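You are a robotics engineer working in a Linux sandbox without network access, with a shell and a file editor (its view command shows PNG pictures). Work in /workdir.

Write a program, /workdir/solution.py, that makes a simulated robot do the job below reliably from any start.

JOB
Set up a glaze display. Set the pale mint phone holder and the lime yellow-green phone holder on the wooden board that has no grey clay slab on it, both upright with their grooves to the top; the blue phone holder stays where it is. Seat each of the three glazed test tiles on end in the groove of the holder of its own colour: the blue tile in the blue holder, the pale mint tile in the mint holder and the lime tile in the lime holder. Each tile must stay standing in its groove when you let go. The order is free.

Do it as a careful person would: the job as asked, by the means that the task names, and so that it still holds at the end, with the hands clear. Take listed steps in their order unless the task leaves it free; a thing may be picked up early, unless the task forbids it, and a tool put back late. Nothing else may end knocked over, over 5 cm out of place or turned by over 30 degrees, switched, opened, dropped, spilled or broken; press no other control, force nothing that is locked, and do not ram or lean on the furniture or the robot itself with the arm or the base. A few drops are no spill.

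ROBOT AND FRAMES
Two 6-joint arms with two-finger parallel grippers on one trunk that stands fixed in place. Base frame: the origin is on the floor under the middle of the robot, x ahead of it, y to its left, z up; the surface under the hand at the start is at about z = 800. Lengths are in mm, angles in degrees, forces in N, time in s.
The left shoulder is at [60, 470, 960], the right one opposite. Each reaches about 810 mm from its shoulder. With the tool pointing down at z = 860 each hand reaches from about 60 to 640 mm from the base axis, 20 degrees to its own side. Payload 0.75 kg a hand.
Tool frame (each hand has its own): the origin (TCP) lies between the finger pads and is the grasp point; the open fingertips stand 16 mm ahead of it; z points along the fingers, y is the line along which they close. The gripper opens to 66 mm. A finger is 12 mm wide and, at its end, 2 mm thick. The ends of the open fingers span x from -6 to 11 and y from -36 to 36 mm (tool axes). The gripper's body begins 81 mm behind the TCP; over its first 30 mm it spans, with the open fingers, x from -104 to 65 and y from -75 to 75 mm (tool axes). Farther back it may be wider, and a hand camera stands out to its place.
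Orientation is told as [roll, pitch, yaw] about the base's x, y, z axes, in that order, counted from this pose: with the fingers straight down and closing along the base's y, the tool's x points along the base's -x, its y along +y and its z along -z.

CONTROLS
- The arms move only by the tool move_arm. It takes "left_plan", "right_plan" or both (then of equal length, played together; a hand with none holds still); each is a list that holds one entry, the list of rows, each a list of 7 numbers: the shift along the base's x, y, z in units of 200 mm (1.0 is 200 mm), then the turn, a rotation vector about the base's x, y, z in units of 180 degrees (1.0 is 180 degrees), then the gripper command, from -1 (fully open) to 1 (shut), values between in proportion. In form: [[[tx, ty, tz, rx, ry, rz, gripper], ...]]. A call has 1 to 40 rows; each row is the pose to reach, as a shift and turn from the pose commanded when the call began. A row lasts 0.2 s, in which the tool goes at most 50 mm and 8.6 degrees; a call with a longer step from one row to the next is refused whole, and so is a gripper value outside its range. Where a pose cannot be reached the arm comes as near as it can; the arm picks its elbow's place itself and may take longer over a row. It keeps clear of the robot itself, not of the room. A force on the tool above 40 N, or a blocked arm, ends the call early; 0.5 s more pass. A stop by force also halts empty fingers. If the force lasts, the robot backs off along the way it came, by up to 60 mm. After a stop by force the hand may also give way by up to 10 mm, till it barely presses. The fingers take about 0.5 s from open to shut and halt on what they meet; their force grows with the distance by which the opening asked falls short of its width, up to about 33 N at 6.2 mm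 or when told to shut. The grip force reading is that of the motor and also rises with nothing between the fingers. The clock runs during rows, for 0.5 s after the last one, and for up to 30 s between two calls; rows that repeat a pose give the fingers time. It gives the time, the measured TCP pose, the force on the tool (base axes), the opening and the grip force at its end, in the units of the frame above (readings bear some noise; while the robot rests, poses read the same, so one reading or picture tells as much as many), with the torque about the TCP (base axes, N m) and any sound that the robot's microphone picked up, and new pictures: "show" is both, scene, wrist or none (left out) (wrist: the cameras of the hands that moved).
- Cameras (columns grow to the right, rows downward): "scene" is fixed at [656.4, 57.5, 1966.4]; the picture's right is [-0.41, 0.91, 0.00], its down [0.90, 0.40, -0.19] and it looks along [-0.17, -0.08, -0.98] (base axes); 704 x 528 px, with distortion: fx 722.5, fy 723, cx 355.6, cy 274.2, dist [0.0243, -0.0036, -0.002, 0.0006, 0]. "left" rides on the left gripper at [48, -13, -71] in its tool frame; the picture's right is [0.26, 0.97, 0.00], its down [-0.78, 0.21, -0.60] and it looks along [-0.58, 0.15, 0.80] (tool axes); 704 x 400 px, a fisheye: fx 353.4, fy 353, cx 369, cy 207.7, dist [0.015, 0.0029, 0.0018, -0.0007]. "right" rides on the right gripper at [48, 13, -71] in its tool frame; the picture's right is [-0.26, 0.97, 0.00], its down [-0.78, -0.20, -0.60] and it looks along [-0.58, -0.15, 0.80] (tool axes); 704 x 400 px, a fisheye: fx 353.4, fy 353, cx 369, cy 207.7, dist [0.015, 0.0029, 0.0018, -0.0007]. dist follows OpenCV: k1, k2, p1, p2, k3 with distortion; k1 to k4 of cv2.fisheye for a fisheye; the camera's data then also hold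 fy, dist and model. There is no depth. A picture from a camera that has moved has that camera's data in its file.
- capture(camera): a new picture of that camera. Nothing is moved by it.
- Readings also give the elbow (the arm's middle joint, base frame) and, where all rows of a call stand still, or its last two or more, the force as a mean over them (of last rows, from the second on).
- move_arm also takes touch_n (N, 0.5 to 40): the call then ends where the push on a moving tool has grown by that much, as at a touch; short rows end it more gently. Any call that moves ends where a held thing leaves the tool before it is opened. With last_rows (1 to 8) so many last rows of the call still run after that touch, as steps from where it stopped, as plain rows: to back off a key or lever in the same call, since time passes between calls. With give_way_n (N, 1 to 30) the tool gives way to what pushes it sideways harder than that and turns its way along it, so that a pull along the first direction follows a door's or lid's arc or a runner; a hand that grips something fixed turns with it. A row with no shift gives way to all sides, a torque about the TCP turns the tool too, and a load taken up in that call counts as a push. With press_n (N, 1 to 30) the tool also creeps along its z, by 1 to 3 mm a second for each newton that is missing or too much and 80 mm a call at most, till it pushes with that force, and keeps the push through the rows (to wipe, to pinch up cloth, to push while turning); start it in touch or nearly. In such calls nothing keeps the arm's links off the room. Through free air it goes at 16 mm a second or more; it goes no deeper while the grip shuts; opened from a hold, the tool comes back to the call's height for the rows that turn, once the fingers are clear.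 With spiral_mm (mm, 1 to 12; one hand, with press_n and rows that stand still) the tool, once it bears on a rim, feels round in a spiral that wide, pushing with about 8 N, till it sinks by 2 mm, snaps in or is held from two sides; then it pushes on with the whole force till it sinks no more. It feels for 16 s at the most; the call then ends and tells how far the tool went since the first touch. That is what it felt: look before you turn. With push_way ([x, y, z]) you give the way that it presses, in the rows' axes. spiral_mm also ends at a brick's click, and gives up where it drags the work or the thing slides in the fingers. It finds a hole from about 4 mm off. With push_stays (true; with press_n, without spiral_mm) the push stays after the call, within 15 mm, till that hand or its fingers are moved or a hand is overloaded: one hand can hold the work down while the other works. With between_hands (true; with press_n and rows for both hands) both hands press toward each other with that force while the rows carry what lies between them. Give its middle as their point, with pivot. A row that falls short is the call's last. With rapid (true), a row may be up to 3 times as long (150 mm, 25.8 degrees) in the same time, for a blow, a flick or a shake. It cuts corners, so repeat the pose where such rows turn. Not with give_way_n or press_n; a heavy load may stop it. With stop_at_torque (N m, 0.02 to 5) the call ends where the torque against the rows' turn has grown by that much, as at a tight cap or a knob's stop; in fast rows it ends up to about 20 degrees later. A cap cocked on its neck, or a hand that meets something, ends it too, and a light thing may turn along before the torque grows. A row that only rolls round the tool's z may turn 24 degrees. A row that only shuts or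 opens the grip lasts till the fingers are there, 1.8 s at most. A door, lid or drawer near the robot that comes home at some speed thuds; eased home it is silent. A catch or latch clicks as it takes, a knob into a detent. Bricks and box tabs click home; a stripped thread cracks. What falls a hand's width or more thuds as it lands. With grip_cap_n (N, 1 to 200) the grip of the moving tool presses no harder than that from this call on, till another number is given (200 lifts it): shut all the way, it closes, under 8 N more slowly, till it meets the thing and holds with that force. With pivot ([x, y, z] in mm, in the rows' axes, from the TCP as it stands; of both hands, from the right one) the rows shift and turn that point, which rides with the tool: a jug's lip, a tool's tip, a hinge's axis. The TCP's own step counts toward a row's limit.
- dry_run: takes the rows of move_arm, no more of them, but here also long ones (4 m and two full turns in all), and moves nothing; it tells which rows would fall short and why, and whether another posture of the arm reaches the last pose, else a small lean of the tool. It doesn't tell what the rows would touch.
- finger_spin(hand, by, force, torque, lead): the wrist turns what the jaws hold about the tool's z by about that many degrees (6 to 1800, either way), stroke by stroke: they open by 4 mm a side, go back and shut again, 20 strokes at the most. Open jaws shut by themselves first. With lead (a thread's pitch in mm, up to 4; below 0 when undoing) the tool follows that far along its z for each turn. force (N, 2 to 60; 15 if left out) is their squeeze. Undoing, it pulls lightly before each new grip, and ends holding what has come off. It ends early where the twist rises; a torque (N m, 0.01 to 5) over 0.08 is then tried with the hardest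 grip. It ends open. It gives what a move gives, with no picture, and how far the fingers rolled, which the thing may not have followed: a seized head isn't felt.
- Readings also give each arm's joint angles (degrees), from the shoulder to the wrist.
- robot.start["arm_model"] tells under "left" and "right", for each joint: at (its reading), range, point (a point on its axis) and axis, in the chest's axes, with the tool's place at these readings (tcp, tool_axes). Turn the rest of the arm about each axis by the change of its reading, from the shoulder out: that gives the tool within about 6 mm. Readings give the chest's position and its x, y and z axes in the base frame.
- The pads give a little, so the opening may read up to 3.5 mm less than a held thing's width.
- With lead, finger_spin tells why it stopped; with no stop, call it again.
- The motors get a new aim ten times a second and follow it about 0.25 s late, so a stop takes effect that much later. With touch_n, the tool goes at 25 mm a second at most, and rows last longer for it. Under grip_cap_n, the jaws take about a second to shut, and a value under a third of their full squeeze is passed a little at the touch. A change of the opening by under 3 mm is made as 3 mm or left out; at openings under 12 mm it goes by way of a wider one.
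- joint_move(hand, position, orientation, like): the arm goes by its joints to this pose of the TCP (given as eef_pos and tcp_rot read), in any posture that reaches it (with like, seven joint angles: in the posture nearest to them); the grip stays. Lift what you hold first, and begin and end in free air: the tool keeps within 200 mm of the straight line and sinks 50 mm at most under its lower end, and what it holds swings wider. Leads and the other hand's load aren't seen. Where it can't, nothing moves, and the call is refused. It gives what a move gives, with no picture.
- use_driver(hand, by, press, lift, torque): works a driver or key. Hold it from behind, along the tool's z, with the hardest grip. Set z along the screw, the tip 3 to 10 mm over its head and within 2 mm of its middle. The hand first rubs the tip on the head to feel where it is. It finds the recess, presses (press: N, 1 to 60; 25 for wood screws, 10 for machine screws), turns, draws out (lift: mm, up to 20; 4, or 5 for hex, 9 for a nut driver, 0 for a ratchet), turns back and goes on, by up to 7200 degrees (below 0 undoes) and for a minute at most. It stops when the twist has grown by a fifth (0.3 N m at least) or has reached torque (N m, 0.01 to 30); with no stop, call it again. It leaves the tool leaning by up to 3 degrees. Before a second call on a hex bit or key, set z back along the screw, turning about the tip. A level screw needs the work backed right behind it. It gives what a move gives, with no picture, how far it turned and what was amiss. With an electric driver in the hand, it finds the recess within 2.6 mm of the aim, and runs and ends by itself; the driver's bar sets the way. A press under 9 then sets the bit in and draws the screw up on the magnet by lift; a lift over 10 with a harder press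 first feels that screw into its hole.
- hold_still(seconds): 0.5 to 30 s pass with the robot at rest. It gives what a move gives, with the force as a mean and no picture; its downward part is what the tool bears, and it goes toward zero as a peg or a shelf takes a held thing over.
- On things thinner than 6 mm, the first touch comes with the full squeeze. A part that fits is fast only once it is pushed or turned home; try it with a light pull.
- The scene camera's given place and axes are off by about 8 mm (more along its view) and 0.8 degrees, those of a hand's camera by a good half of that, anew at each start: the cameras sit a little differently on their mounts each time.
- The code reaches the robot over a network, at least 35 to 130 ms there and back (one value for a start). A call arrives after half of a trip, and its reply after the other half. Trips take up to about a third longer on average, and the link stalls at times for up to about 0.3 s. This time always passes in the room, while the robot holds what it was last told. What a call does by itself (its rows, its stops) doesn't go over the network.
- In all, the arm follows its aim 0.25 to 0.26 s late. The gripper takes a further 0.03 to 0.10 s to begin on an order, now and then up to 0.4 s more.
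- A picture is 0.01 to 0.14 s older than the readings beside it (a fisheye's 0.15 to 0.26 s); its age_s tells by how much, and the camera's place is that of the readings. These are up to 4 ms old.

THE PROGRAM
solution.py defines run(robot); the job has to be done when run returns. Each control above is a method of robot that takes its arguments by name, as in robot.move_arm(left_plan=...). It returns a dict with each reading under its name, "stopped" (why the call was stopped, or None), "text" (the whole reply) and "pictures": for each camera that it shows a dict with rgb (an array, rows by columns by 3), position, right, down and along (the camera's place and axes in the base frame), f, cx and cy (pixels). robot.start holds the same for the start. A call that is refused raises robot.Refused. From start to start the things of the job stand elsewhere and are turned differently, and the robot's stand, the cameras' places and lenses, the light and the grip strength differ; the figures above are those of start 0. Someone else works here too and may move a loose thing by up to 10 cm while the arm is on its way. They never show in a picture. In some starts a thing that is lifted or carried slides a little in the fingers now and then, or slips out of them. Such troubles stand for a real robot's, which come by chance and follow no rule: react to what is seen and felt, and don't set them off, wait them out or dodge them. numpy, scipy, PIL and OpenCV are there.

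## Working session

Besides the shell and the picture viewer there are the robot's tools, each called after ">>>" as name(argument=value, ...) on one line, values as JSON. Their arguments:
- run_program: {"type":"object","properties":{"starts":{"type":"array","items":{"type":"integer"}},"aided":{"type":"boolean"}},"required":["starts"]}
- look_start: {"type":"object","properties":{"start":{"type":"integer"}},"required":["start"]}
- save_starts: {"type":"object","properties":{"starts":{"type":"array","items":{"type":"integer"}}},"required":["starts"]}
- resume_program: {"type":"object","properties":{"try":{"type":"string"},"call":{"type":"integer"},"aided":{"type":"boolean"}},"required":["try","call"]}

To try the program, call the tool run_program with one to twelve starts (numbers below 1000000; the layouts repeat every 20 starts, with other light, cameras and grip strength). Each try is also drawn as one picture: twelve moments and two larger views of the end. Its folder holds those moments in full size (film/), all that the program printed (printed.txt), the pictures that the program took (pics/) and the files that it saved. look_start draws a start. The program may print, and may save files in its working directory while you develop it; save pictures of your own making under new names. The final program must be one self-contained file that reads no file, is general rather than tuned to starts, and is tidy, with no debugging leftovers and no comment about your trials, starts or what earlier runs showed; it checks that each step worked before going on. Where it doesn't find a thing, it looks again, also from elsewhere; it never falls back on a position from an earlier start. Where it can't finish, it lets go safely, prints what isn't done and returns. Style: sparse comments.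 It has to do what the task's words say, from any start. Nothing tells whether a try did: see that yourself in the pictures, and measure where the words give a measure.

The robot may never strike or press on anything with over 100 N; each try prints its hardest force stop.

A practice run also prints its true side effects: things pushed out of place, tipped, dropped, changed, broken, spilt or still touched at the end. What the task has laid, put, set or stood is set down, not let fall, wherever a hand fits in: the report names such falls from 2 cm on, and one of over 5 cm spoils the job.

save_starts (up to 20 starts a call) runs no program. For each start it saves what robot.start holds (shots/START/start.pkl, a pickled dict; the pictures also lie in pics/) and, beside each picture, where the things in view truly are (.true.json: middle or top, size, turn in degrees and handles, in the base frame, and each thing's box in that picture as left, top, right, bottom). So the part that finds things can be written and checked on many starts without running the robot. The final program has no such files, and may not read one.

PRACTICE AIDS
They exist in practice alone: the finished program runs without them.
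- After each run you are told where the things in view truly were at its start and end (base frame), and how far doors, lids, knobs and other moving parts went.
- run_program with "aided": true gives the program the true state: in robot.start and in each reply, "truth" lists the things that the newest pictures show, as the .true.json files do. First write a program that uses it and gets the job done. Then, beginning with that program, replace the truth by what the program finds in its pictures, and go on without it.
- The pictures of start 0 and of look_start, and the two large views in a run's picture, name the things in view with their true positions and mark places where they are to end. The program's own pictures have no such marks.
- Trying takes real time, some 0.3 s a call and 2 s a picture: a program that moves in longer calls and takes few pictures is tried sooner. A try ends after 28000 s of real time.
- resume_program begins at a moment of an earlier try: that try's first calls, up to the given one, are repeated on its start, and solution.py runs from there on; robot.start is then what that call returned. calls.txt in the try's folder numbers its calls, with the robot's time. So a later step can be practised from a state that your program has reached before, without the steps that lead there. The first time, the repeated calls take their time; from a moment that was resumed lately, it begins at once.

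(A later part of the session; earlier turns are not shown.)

View /workdir/view/a.png

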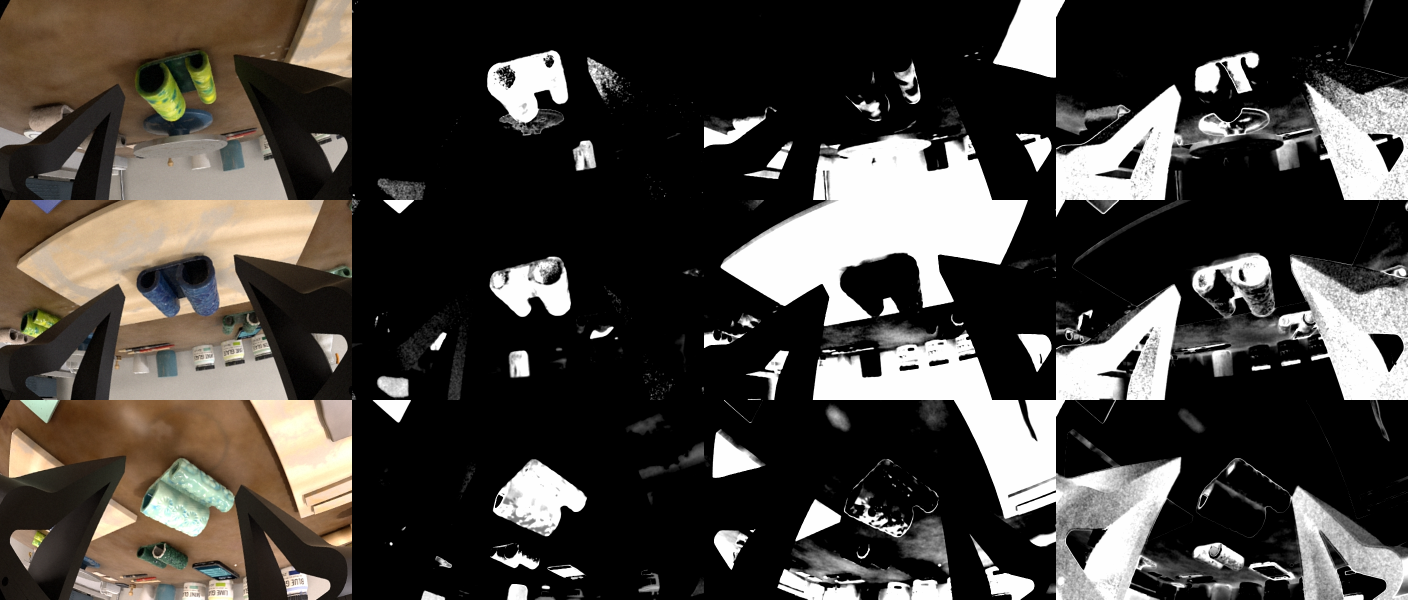

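```bash
cd /workdir; ls -la . src dev runs; cat src/a_geometry.py src/b_vision.py
```

```text
.:
total 64
drwxr-xr-x  9 agent agent  4096 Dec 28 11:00 .
drwxr-xr-x 22 root  root   4096 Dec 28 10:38 ..
drwxr-xr-x  2 agent agent  4096 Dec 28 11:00 dev
drwxr-xr-x  2 agent agent  4096 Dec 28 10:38 pics
drwxr-xr-x  5 agent agent  4096 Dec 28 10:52 runs
drwxr-xr-x 22 agent agent  4096 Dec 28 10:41 shots
-rw-r--r--  1 agent agent 26631 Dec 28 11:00 solution.py
drwxr-xr-x  2 agent agent  4096 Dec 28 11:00 src
drwxr-xr-x  3 agent agent  4096 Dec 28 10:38 start0
drwxr-xr-x  2 agent agent  4096 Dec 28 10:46 view

dev:
total 100
drwxr-xr-x 2 agent agent  4096 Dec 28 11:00 .
drwxr-xr-x 9 agent agent  4096 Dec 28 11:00 ..
-rw-r--r-- 1 agent agent 26631 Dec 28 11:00 S.py
-rw-r--r-- 1 agent agent   242 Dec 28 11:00 build.py
-rw-r--r-- 1 agent agent  1302 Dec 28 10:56 col.py
-rw-r--r-- 1 agent agent   502 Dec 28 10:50 dyn.py
-rw-r--r-- 1 agent agent  1302 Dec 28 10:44 e1.py
-rw-r--r-- 1 agent agent  1265 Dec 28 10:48 e2.py
-rw-r--r-- 1 agent agent  1468 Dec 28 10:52 e3.py
-rw-r--r-- 1 agent agent  3645 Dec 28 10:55 fing.pkl
-rw-r--r-- 1 agent agent  3708 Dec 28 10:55 fing.py
-rw-r--r-- 1 agent agent  1771 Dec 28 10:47 fit1.py
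-rw-r--r-- 1 agent agent  3374 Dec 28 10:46 gt.py
-rw-r--r-- 1 agent agent  5172 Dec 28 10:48 lib.py
-rw-r--r-- 1 agent agent   928 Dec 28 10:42 list.py
-rw-r--r-- 1 agent agent   582 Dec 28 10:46 mont.py
-rw-r--r-- 1 agent agent   938 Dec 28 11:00 t1.py
-rw-r--r-- 1 agent agent   454 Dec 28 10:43 w.py

runs:
total 20
drwxr-xr-x 5 agent agent 4096 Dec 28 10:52 .
drwxr-xr-x 9 agent agent 4096 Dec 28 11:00 ..
drwxr-xr-x 4 agent agent 4096 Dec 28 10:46 002_start0
drwxr-xr-x 4 agent agent 4096 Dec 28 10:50 003_start0
drwxr-xr-x 4 agent agent 4096 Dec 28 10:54 004_start1

src:
total 40
drwxr-xr-x 2 agent agent  4096 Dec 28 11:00 .
drwxr-xr-x 9 agent agent  4096 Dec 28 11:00 ..
-rw-r--r-- 1 agent agent  4626 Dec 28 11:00 a_geometry.py
-rw-r--r-- 1 agent agent  8072 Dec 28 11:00 b_vision.py
-rw-r--r-- 1 agent agent  3604 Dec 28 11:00 c_arm.py
-rw-r--r-- 1 agent agent 10329 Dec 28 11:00 d_world.py
"""Glaze display: two phone holders go onto the bare board, then each tile into its holder.

The arms are soft and their readings are off, so every grasp and every set-down is steered by
the hand's camera. Outlines of solid models are fitted to the pictures, and one Kalman filter
holds the places of the things, the cameras' mounts and the errors of the arms.
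Units: mm and radians. Poses are 4 x 4 matrices.
"""
import itertools

import cv2
import numpy as np
from scipy.spatial import ConvexHull
from scipy.spatial.transform import Rotation

DEG = np.pi / 180
X, Y, Z = np.eye(3)
TABLE = 800.0
BOARD_SIZE = (220.0, 300.0, 12.0)
TILE_SIZE = (75.0, 50.0, 7.0)
OPENING = 66.0
FINGERTIP = np.array([3.4, 0.0, 16.0])
HANDS = ("right", "left")
COLOURS = ("blue", "lime", "mint")

# Holders across their grooves: the rolls as (from x, to x, height), the floor's height, the length.
HOLDERS = {
    "blue": dict(big=(-38.0, -3.0, 36.0), small=(13.0, 38.0, 29.0), floor=5.0, length=75.0),
    "lime": dict(big=(-38.0, -2.0, 41.0), small=(16.0, 38.0, 26.0), floor=5.0, length=76.0),
    "mint": dict(big=(-41.0, 0.0, 40.0), small=(16.0, 41.0, 27.0), floor=6.0, length=74.0),
}


class Trouble(Exception):
    """A step did not work."""


# ---------------------------------------------------------------- geometry

def turn(vector):
    return cv2.Rodrigues(np.asarray(vector, float))[0]


def turn_vector(matrix):
    return Rotation.from_matrix(matrix[:3, :3]).as_rotvec()


def frame(position=(0, 0, 0), axes=np.eye(3)):
    pose = np.eye(4)
    pose[:3, :3], pose[:3, 3] = axes, position
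    return pose


def inverse(pose):
    return frame(-pose[:3, :3].T @ pose[:3, 3], pose[:3, :3].T)


def place(pose, points):
    return np.asarray(points, float) @ pose[:3, :3].T + pose[:3, 3]


def nudged(pose, change):
    """The pose shifted by change[:3] and turned about its own origin by change[3:]."""
    return frame(pose[:3, 3] + change[:3], turn(change[3:]) @ pose[:3, :3])


def shifted(pose, shift):
    return frame(pose[:3, 3] + shift, pose[:3, :3])


def difference(pose, other):
    return np.r_[pose[:3, 3] - other[:3, 3], turn_vector(pose[:3, :3] @ other[:3, :3].T)]


def flat_pose(x, y, z, yaw):
    return frame((x, y, z), turn(Z * yaw))


def yaw_of(pose):
    return np.arctan2(pose[1, 0], pose[0, 0])


def unit(vectors):
    return vectors / (np.linalg.norm(vectors, axis=-1, keepdims=True) + 1e-12)


def twists(origin, axes=np.eye(3)):
    """Motions (velocity at the base origin, spin) for shifts along and turns about the axes."""
    return np.block([[axes, np.cross(origin, axes.T).T], [np.zeros((3, 3)), axes]])


class Solid:
    """A convex body."""

    def __init__(self, points):
        hull = ConvexHull(points)
        self.points, self.planes = hull.points, hull.equations
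        self.middle = self.points.mean(0)
        edges = [(*np.delete(corners, k), face, other)
                 for face, corners in enumerate(hull.simplices)
                 for k, other in enumerate(hull.neighbors[face]) if other > face]
        self.edges = np.array(edges)

    def outline(self, eye):
        """Both ends of the edges that bound the body as seen from the eye."""
        facing = self.planes[:, :3] @ eye + self.planes[:, 3] > 0
        edges = self.edges[facing[self.edges[:, 2]] != facing[self.edges[:, 3]]]
        return self.points[edges[:, 0]], self.points[edges[:, 1]]

    def distance(self, points):
        """A lower bound of the distance to the points; negative inside."""
        return (points @ self.planes[:, :3].T + self.planes[:, 3]).max(1)


def box(xs, ys, zs):
    return Solid(list(itertools.product(xs, ys, zs)))


def holder_solids(big, small, floor, length):
    ends = (-length / 2, length / 2)
    angles = np.arange(20) * np.pi / 10
    solids = []
    for start, end, height in (big, small):
        xs = (start + end) / 2 + (end - start) / 2 * np.cos(angles)
        zs = height / 2 * (1 + np.sin(angles))
        solids.append(Solid([(x, y, z) for x, z in zip(xs, zs) for y in ends]))
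    return solids + [box((big[0] + 11, small[1] - 7), ends, (0, floor))]


def finger_solids(side):
    """A finger's wedge and its rounded root, in tool axes, when the gripper is shut."""
    wedge = [(-1.6, 0.1, 16), (8.4, 0.1, 16), (-1.6, 1.9, 16), (8.4, 1.9, 16),
             (-21.7, 5.6, -40.7), (-21.7, 26.7, -40.7), (19.8, 5.6, -40.7), (19.8, 26.7, -40.7)]
    root = [(x, y, z) for x, z in ((15, -26), (29, -38), (36, -52), (30, -75), (-30, -75), (-20, -45))
            for y in (6.0, 30.0)]
    return [Solid(np.array(points) * (1, side, 1)) for points in (wedge, root)]


# ---------------------------------------------------------------- pictures

def soft(value, width):
    return np.clip(value / width, -1, 1)


class Picture:
    """A camera picture with its lens and, for each kind of thing, a score from -1 to 1 per pixel."""

    def __init__(self, data):
        self.data = data
        self.rgb = cv2.GaussianBlur(data["rgb"].astype(np.float32), (0, 0), 0.7)
        self.size = self.rgb.shape[:2]
        red, green, blue = np.moveaxis(cv2.GaussianBlur(self.rgb, (0, 0), 0.7) + 10, 2, 0)
        u, v = np.log(green / red), np.log(blue / green)
        brown = (u < -0.2) & (v < -0.3) & (red > 50) & (red < 220)
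        level = np.median(green[brown]) if brown.mean() > 0.02 else 0.45 * np.percentile(green, 80)
        light = np.log(green / level)
        white = np.minimum(soft(blue - min(2.3 * level, 232), 12), soft(u + v + 0.16, 0.05))
        self.scores = {
            "blue": soft(u + v - 0.08, 0.15),
            "lime": np.minimum(soft(u - 0.25 * v - 0.12, 0.08), soft(0.12 - v, 0.1)),
            "mint": np.minimum.reduce([soft(u + 0.3 * v, 0.06), soft(0.15 - v, 0.1),
                                       soft(light + 0.35 - 2 * np.maximum(u - 0.25, 0), 0.2)]),
            "wood": np.minimum(soft(light - 0.38, 0.15), soft(0.06 - u, 0.04)),
            "finger": np.minimum(soft(0.25 - light, 0.3), soft(0.36 - np.abs(u + v), 0.15)),
        }
        self.hues = {
            "blue": soft(v - 0.12, 0.1),
            "lime": np.minimum(soft(u + 0.1, 0.08), soft(-v - 0.45, 0.15)),
            "mint": np.minimum.reduce([soft(u - 0.07, 0.05), soft(0.13 - np.abs(v + 0.14), 0.06)
                                       + 0.5, soft(light - 0.15, 0.2)]),
        }
        self.glare = white
        self.bare = (u + v < -0.25) & (np.abs(light) < 0.45) & (u < -0.1)

    def project(self, points):
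        """Pixels of points given in the camera's axes."""
        lens, k = self.data, self.data["dist"]
        x, y, z = np.moveaxis(points, -1, 0)
        if lens["model"] == "fisheye":
            radius = np.hypot(x, y) + 1e-9
            angle = np.minimum(np.arctan2(radius, z), 1.7)
            scale = angle * np.polyval([k[3], k[2], k[1], k[0], 1], angle ** 2) / radius
            x, y = x * scale, y * scale
        else:
            x, y = x / z, y / z
            r2 = x * x + y * y
            scale = np.polyval([k[4], k[1], k[0], 1], r2)
            x, y = (x * scale + 2 * k[2] * x * y + k[3] * (r2 + 2 * x * x),
                    y * scale + k[2] * (r2 + 2 * y * y) + 2 * k[3] * x * y)
        return np.stack([lens["f"] * x + lens["cx"], lens["fy"] * y + lens["cy"]], -1)

    def trace(self, starts, ends, spacing):
        """Points along edges (camera's axes), some pixels apart, with the edges' directions."""
        lengths = np.linalg.norm(unit(starts) - unit(ends), axis=1) * self.data["f"] + 1e-9
        run = np.cumsum(lengths)
        marks = np.arange(spacing / 2, lengths.sum(), spacing)
        index = np.searchsorted(run, marks)
        share = (1 - (run[index] - marks) / lengths[index])[:, None]
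        return starts[index] * (1 - share) + ends[index] * share, unit(ends - starts)[index]

    def cover(self, solids, pose, mask=None):
        """Mask of the pixels that the solids cover; the pose is in the camera's axes."""
        mask = np.zeros(self.size, np.uint8) if mask is None else mask
        for solid in solids:
            starts, ends = (place(pose, p) for p in solid.outline(inverse(pose)[:3, 3]))
            if len(starts) == 0 or starts[:, 2].max() < 5:
                continue
            rim = np.vstack([starts, ends, self.trace(starts, ends, 12)[0]])
            middle = unit(unit(rim).mean(0))
            first = unit(np.cross(middle, Y))
            order = np.argsort(np.arctan2(rim @ np.cross(middle, first), rim @ first))
            cv2.fillPoly(mask, [np.round(self.project(rim[order]) * 8).astype(np.int32)], 1, shift=3)
        return mask

    def contour(self, thing, pose):
        """Points on a thing's outline: place, outward direction, pixel, normal, pixels per mm."""
        eye = inverse(pose)[:3, 3]
        points, outward, along = [], [], []
        for solid in thing.solids:
            starts, ends = (place(pose, p) for p in thing.edges(solid, eye, self.data["f"]))
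            spots, tangents = self.trace(starts, ends, thing.spacing)
            normals = unit(np.cross(spots, tangents))
            points.append(spots)
            along.append(tangents)
            outward.append(normals * -np.sign(normals @ place(pose, solid.middle))[:, None])
        points, outward, along = np.vstack(points), np.vstack(outward), np.vstack(along)
        pixels = self.project(points)
        normals = unit(self.project(points + 0.1 * along) - pixels)[:, ::-1] * (1, -1)
        gains = ((self.project(points + 0.1 * outward) - pixels) * normals).sum(1) / 0.1
        normals *= np.sign(gains)[:, None]
        keep = (points[:, 2] > 5) & (pixels > 3).all(1) & (pixels < np.array(self.size[::-1]) - 4).all(1)
        if len(thing.solids) > 1 and keep.any():
            keep &= sample(self.cover(thing.solids, pose), (pixels + 2.5 * normals)[None])[0] == 0
        return points[keep], outward[keep], pixels[keep], normals[keep], np.abs(gains[keep])

    def edges_near(self, score, pixels, normals, reach):
        """How far along each normal the score steps down, and whether such a step was seen.

        A score of exactly 0 marks a pixel that tells nothing.
        """
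        span = int(np.clip(reach / 2, 4, 12))
        steps = np.arange(-reach - span, reach + span + 1)
        profile = sample(score, pixels[:, None] + normals[:, None] * steps[:, None])
        sums = np.cumsum(np.pad(profile, ((0, 0), (1, 0))), 1)
        at = np.arange(span, len(steps) - span)
        inner = (sums[:, at] - sums[:, at - span]) / span
        outer = (sums[:, at + span + 1] - sums[:, at + 1]) / span
        merit = np.minimum(inner, 0.7) + np.minimum(-outer, 0.7) + 0.5 * (inner - outer)
        best = (merit - 0.3 * (steps[at] / reach) ** 2).argmax(1)
        rows = np.arange(len(best))
        seen = (inner[rows, best] > 0.25) & (outer[rows, best] < -0.25)
        fine = steps[at][best][:, None] + np.arange(-2.5, 2.6, 0.25)
        colours = sample(self.rgb, pixels[:, None] + normals[:, None] * fine[..., None])
        slope = ((colours[:, 4:] - colours[:, :-4]) ** 2).sum(2) + 1e-6
        weights = (slope / slope.max(1, keepdims=True)) ** 3
        return (weights * fine[:, 2:-2]).sum(1) / weights.sum(1), seen


def sample(image, pixels):
    pixels = pixels.astype(np.float32)
    return cv2.remap(image, pixels[..., 0], pixels[..., 1], cv2.INTER_LINEAR)


def grown(mask, pixels):
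    return cv2.dilate(mask, cv2.getStructuringElement(cv2.MORPH_ELLIPSE, (2 * pixels + 1,) * 2))


class Thing:
    """A solid model whose pose, in the base frame or in a hand, is part of the filter's state."""

    def __init__(self, kind, colour, solids, roughness, spacing=4):
        self.kind, self.colour, self.solids = kind, colour, solids
        self.roughness, self.spacing = roughness, spacing
        self.name = f"{colour} {kind}"
        self.points = np.vstack([solid.points for solid in solids])
        self.size = np.ptp(self.points, axis=0)
        self.origin, self.hand, self.state = None, None, None

    def edges(self, solid, eye, focal):
        if self.kind != "board":
            return solid.outline(eye)
        # The board's sides may be lit or dark, so only top edges with no side in view are used.
        corners = np.array([(1, 1, 2), (-1, 1, 2), (-1, -1, 2), (1, -1, 2)]) * self.size / 2
        outward = np.array([Y, -X, -Y, X])
        beyond = ((eye - corners) * outward).sum(1)
        clean = focal * self.size[2] * beyond / (beyond ** 2 + eye[2] ** 2) < 2.5
        return corners[clean], np.roll(corners, -1, 0)[clean]

    def score(self, picture):
        score = picture.scores[self.colour]
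        return np.maximum(score, 0.6 * picture.glare) if self.kind == "tile" else score
```

```bash
cd /workdir; cat src/c_arm.py src/d_world.py; cat dev/build.py
```

```text
# ---------------------------------------------------------------- arms

DOWN = np.diag([-1.0, 1.0, -1.0])
JOINTS = [0, 1, 3, 4, 5, 6]


def tool_pose(reply, hand):
    axes = Rotation.from_euler("xyz", reply[f"{hand}_tcp_rot"], degrees=True).as_matrix()
    return frame(reply[f"{hand}_eef_pos"], axes @ DOWN)


class Linkage:
    """Kinematics of a six-joint arm with a ball wrist."""

    def __init__(self, start, hand):
        model = start["arm_model"][hand]
        chest = frame(start["chest position"], np.array(start["chest axes"]).T)
        self.limits = np.radians(model["range"])[JOINTS]
        self.points = place(chest, model["point"])[JOINTS]
        self.axes = unit(np.array(model["axis"])[JOINTS] @ chest[:3, :3].T)
        self.tool = chest @ frame(model["tcp"], Rotation.from_matrix(np.array(model["tool_axes"]).T).as_matrix())
        tool, points, axes = self.forward(-np.radians(model["at"])[JOINTS])
        # With all joints at zero, forearm and hand point straight up.
        self.axes = np.round(axes)
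        self.signs = self.axes.sum(1)
        self.shoulder = points[1]
        self.upper = (points[2] - points[1]) * (1, 0, 1)
        self.forearm = np.linalg.norm(points[4] - points[2])
        self.hand_length = np.linalg.norm(tool[:3, 3] - points[4])
        elbow = self.shoulder + self.upper
        wrist = elbow + Z * self.forearm
        self.points = np.array([self.shoulder, self.shoulder, elbow, wrist, wrist, wrist])
        self.tool = frame(wrist + Z * self.hand_length, np.round(tool[:3, :3]))

    def forward(self, angles):
        """The tool's pose, and a point on and the direction of each joint's axis."""
        motion, points, axes = np.eye(4), [], []
        for point, axis, angle in zip(self.points, self.axes, angles):
            points.append(place(motion, point))
            axes.append(motion[:3, :3] @ axis)
            rotation = turn(axis * angle)
            motion = motion @ frame(point - rotation @ point, rotation)
        return motion @ self.tool, np.array(points), np.array(axes)

    def solve(self, pose):
        """Joint angles for a tool pose, with the elbow up and the wrist bent down; None if too far."""
        wrist = pose[:3, 3] - self.hand_length * pose[:3, 2] - self.shoulder
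        upper, distance = np.linalg.norm(self.upper), np.linalg.norm(wrist)
        cosine = (distance ** 2 - upper ** 2 - self.forearm ** 2) / (2 * upper * self.forearm)
        if abs(cosine) > 1:
            return None
        bend, crook = np.arccos(cosine), np.arctan2(self.upper[0], self.upper[2])
        swing = np.arctan2(wrist[1], wrist[0])
        lean = (np.arctan2(np.hypot(wrist[0], wrist[1]), wrist[2]) - crook
                - np.arctan2(self.forearm * np.sin(bend), upper + self.forearm * cosine))
        rest = (turn(Z * swing) @ turn(Y * (lean + bend + crook))).T @ pose[:3, :3] @ self.tool[:3, :3].T
        return self.signs * (swing, lean, bend + crook, np.arctan2(rest[1, 2], rest[0, 2]),
                             np.arccos(np.clip(rest[2, 2], -1, 1)), np.arctan2(rest[2, 1], -rest[2, 0]))

    def loads(self, angles):
        """Rough gravity torque on each joint, N m."""
        tool, points, axes = self.forward(angles)
        masses = ((1, 0.8, (points[1] + points[2]) / 2), (2, 0.8, (points[2] + points[4]) / 2),
                  (5, 0.75, place(tool, (-10, 0, -120))))
        moments = [sum(mass * np.cross(middle - points[joint], -Z) for last, mass, middle in masses
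                       if last >= joint) for joint in range(6)]
        return (np.array(moments) * axes).sum(1) * 9.81e-3


# ---------------------------------------------------------------- what is where

def spreads(shift, angle):
    return np.r_[np.broadcast_to(shift, 3), np.broadcast_to(angle, 3) * DEG]


LOOSE = spreads((25, 25, 0.2), (0.15, 0.15, 20))
WOBBLE = spreads(3.0, 0.6)


class World:
    """Kalman filter over the things' poses, the cameras' mounts and the arms' errors."""

    def __init__(self, start, arms):
        self.arms = arms
        self.mean, self.covariance = np.zeros(0), np.zeros((0, 0))
        self.mounts, self.mount_state, self.arm_state, self.wobble, self.seen_at = {}, {}, {}, {}, {}
        for name, data in start["pictures"].items():
            axes = np.column_stack([data["right"], data["down"], data["along"]])
            pose = frame(data["position"], Rotation.from_matrix(axes).as_matrix())
            if name in arms:
                self.mounts[name] = inverse(tool_pose(start, name)) @ pose
                self.mount_state[name] = self.add_state(spreads(4.5, 0.35))
                offsets, sags = np.array([0.7, 1.5, 2, 2.5, 3, 3]), np.array([0, 0.15, 0.3, 1.5, 1.5, 0])
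                self.arm_state[name] = self.add_state(np.r_[offsets * DEG, sags * DEG, 8, 8, 8])
                self.wobble[name] = self.add_state(WOBBLE)
                self.seen_at[name] = arms[name].angles
            else:
                self.mounts[name] = pose
                self.mount_state[name] = self.add_state(spreads((8, 8, 15), 0.6))
        length, width, thickness = np.array(TILE_SIZE) / 2
        tile = [box((-length, length), (-width, width), (-thickness, thickness))]
        depth, breadth, height = BOARD_SIZE
        board = [box((-depth / 2, depth / 2), (-breadth / 2, breadth / 2), (0, height))]
        self.board = Thing("board", "wood", board, 0.3, spacing=8)
        self.tiles = {colour: Thing("tile", colour, tile, 0.25) for colour in COLOURS}
        self.holders = {colour: Thing("holder", colour, holder_solids(**HOLDERS[colour]), 0.7)
                        for colour in COLOURS}
        self.things = [self.board, *self.holders.values(), *self.tiles.values()]
        for thing in self.things:
            thing.state = self.add_state(LOOSE)
        self.fingers = {side: finger_solids(side) for side in (1, -1)}

    def add_state(self, spread):
        old = len(self.mean)
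        self.mean = np.r_[self.mean, np.zeros(len(spread))]
        self.covariance = np.pad(self.covariance, (0, len(spread)))
        state = np.arange(old, len(self.mean))
        self.covariance[state, state] = np.square(spread) + 1e-12
        return state

    def put(self, thing, pose, spread=LOOSE, hand=None):
        """Starts a thing's pose afresh; for a held thing it is given in the hand's axes."""
        thing.origin, thing.hand = pose, hand
        self.mean[thing.state] = 0
        self.covariance[thing.state, :] = self.covariance[:, thing.state] = 0
        self.covariance[thing.state, thing.state] = spread ** 2

    def doubt(self, thing, spread):
        self.covariance[thing.state, thing.state] += spread ** 2

    def own_pose(self, thing):
        return nudged(thing.origin, self.mean[thing.state])

    def pose(self, thing):
        pose = self.own_pose(thing)
        return self.hand_pose(thing.hand) @ pose if thing.hand else pose

    def joint_errors(self, hand, angles):
        errors = self.mean[self.arm_state[hand]]
        return errors[:6] + errors[6:12] * self.arms[hand].linkage.loads(angles)

    def tool_error(self, hand, angles):
        kept = self.likeness(hand, angles)
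        return kept * self.mean[self.wobble[hand]] + np.r_[self.mean[self.arm_state[hand][12:]], 0, 0, 0]

    def likeness(self, hand, angles):
        """How much of the unexplained error at the last picture still holds in this posture."""
        apart = np.linalg.norm((angles - self.seen_at[hand]) * (1, 1, 0.6, 0.6, 0.6, 0.4))
        return np.exp(-(apart / (35 * DEG)) ** 1.5)

    def hand_pose(self, hand, angles=None):
        """Where the tool truly is at these joint readings."""
        arm = self.arms[hand]
        angles = arm.angles if angles is None else angles
        pose = arm.linkage.forward(angles + self.joint_errors(hand, angles))[0]
        return nudged(pose, self.tool_error(hand, angles))

    def angles_for(self, hand, pose):
        """The joint readings at which the tool truly has this pose; None out of reach."""
        linkage = self.arms[hand].linkage
        angles = linkage.solve(shifted(pose, -self.mean[self.arm_state[hand][12:]]))
        for _ in range(2):
            if angles is None:
                return None
            true = linkage.solve(nudged(pose, -self.tool_error(hand, angles)))
            angles = None if true is None else true - self.joint_errors(hand, angles)
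        return angles

    def camera_pose(self, camera):
        mount = nudged(self.mounts[camera], self.mean[self.mount_state[camera]])
        return self.hand_pose(camera) @ mount if camera in self.arms else mount

    def motions(self, state, origin, hand):
        """How a body that stands in the room or rides on a hand moves with each state."""
        result = np.zeros((6, len(self.mean)))
        carrier = np.eye(4)
        if hand:
            arm = self.arms[hand]
            carrier = self.hand_pose(hand)
            _, points, axes = arm.linkage.forward(arm.angles)
            joints = np.vstack([np.cross(points, axes).T, axes.T])
            result[:, self.arm_state[hand]] = np.hstack(
                [joints, joints * arm.linkage.loads(arm.angles), np.eye(6)[:, :3]])
            result[:, self.wobble[hand]] = twists(carrier[:3, 3])
        if state is not None:
            result[:, state] = twists(origin, carrier[:3, :3])
        return result

    def advance(self, hand):
        angles, state = self.arms[hand].angles, self.wobble[hand]
        kept = min(self.likeness(hand, angles), 0.995)
        self.mean[state] *= kept
        self.covariance[state, :] *= kept
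        self.covariance[:, state] *= kept
        self.covariance[state, state] += (1 - kept ** 2) * WOBBLE ** 2
        self.seen_at[hand] = angles

    def finger_things(self, hand):
        things = []
        for side, solids in self.fingers.items():
            finger = Thing("wedge", "finger", solids[:1], 0.1, spacing=8)
            finger.origin, finger.hand = frame(Y * side * self.arms[hand].width / 2), hand
            things.append(finger)
        return things

    def hidden(self, picture, camera, but):
        """Mask of the pixels where the fingers or other known things are in the way."""
        view = inverse(self.camera_pose(camera))
        mask = np.zeros(picture.size, np.uint8)
        for thing in self.things:
            if thing.origin is not None and thing is not but and thing is not self.board:
                picture.cover(thing.solids, view @ self.pose(thing), mask)
        if camera in self.arms:
            for side, solids in self.fingers.items():
                pose = view @ self.hand_pose(camera) @ frame(Y * side * self.arms[camera].width / 2)
                picture.cover(solids, pose, mask)
        return grown(mask, 3 if camera in self.arms else 1)

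    def fit(self, picture, camera, things, reach, scores=None):
        """Fits the things' outlines to the picture, starting `reach` pixels off at the most.

        Updates the filter, and returns for each thing the share of its outline that was found.
        """
        prior, prior_information = self.mean.copy(), np.linalg.inv(self.covariance)
        view = self.camera_pose(camera)
        moves = self.motions(self.mount_state[camera], view[:3, 3], camera if camera in self.arms else None)
        relative = [self.motions(thing.state, self.pose(thing)[:3, 3], thing.hand) - moves for thing in things]
        reaches = [int(r) for r in reach * 0.62 ** np.arange(8) if r > 4] + [4, 3, 3]
        for reach in reaches:
            view = self.camera_pose(camera)
            slopes, offsets, noises, owners, counts = [], [], [], [], []
            for number, thing in enumerate(things):
                mask = self.hidden(picture, camera, thing)
                points, outward, pixels, normals, gains = picture.contour(thing, inverse(view) @ self.pose(thing))
                counts.append(0)
                if len(points) == 0:
                    continue
                offset, seen = picture.edges_near(thing.score(picture) * (mask == 0), pixels, normals, reach)
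                sides = pixels + np.array([-3, 3])[:, None, None] * normals
                counts[-1] = int((sample(mask, sides).max(0) == 0).sum())
                points, outward = place(view, points), outward @ view[:3, :3].T
                slope = gains[:, None] * np.hstack([outward, np.cross(points, outward)]) @ relative[number]
                slopes.append(slope[seen])
                offsets.append(offset[seen])
                noises.append(np.hypot(0.6, gains[seen] * thing.roughness))
                owners.append(np.full(seen.sum(), number))
            if not slopes:
                return np.zeros(len(things)), np.zeros(len(things))
            slopes, offsets, noises, owners = map(np.concatenate, (slopes, offsets, noises, owners))
            # Neighbouring points share their errors, so a thing counts as a limited number of them.
            shares = np.minimum(1, 30 / np.bincount(owners, minlength=1).clip(1))[owners]
            step = np.zeros(len(prior))
            for scale in (reach / 2, reach / 4, reach / 6):
                misses = offsets - slopes @ step
                weights = shares / noises ** 2 / (1 + (misses / np.maximum(scale, 1.5 * noises)) ** 2) ** 2
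                weights /= max(1, reach / 6) ** 2
                information = prior_information + slopes.T @ (slopes * weights[:, None])
                step = np.linalg.solve(information, slopes.T @ (weights * offsets)
                                       + prior_information @ (prior - self.mean))
            self.mean = self.mean + step
        covariance = np.linalg.inv(information)
        self.covariance = (covariance + covariance.T) / 2
        close = np.abs(offsets - slopes @ step) < np.maximum(1.5, 2 * noises)
        found = np.bincount(owners[close], minlength=len(things))
        return np.minimum(found / np.maximum(counts, 1), 1), found
import glob,sys
src=''.join(open(f).read() for f in sorted(glob.glob('/workdir/src/*.py')))
extra=''.join('\n\n'+open(f).read() for f in sys.argv[1:])
open('/workdir/solution.py','w').write(src+extra)
open('/workdir/dev/S.py','w').write(src)
```

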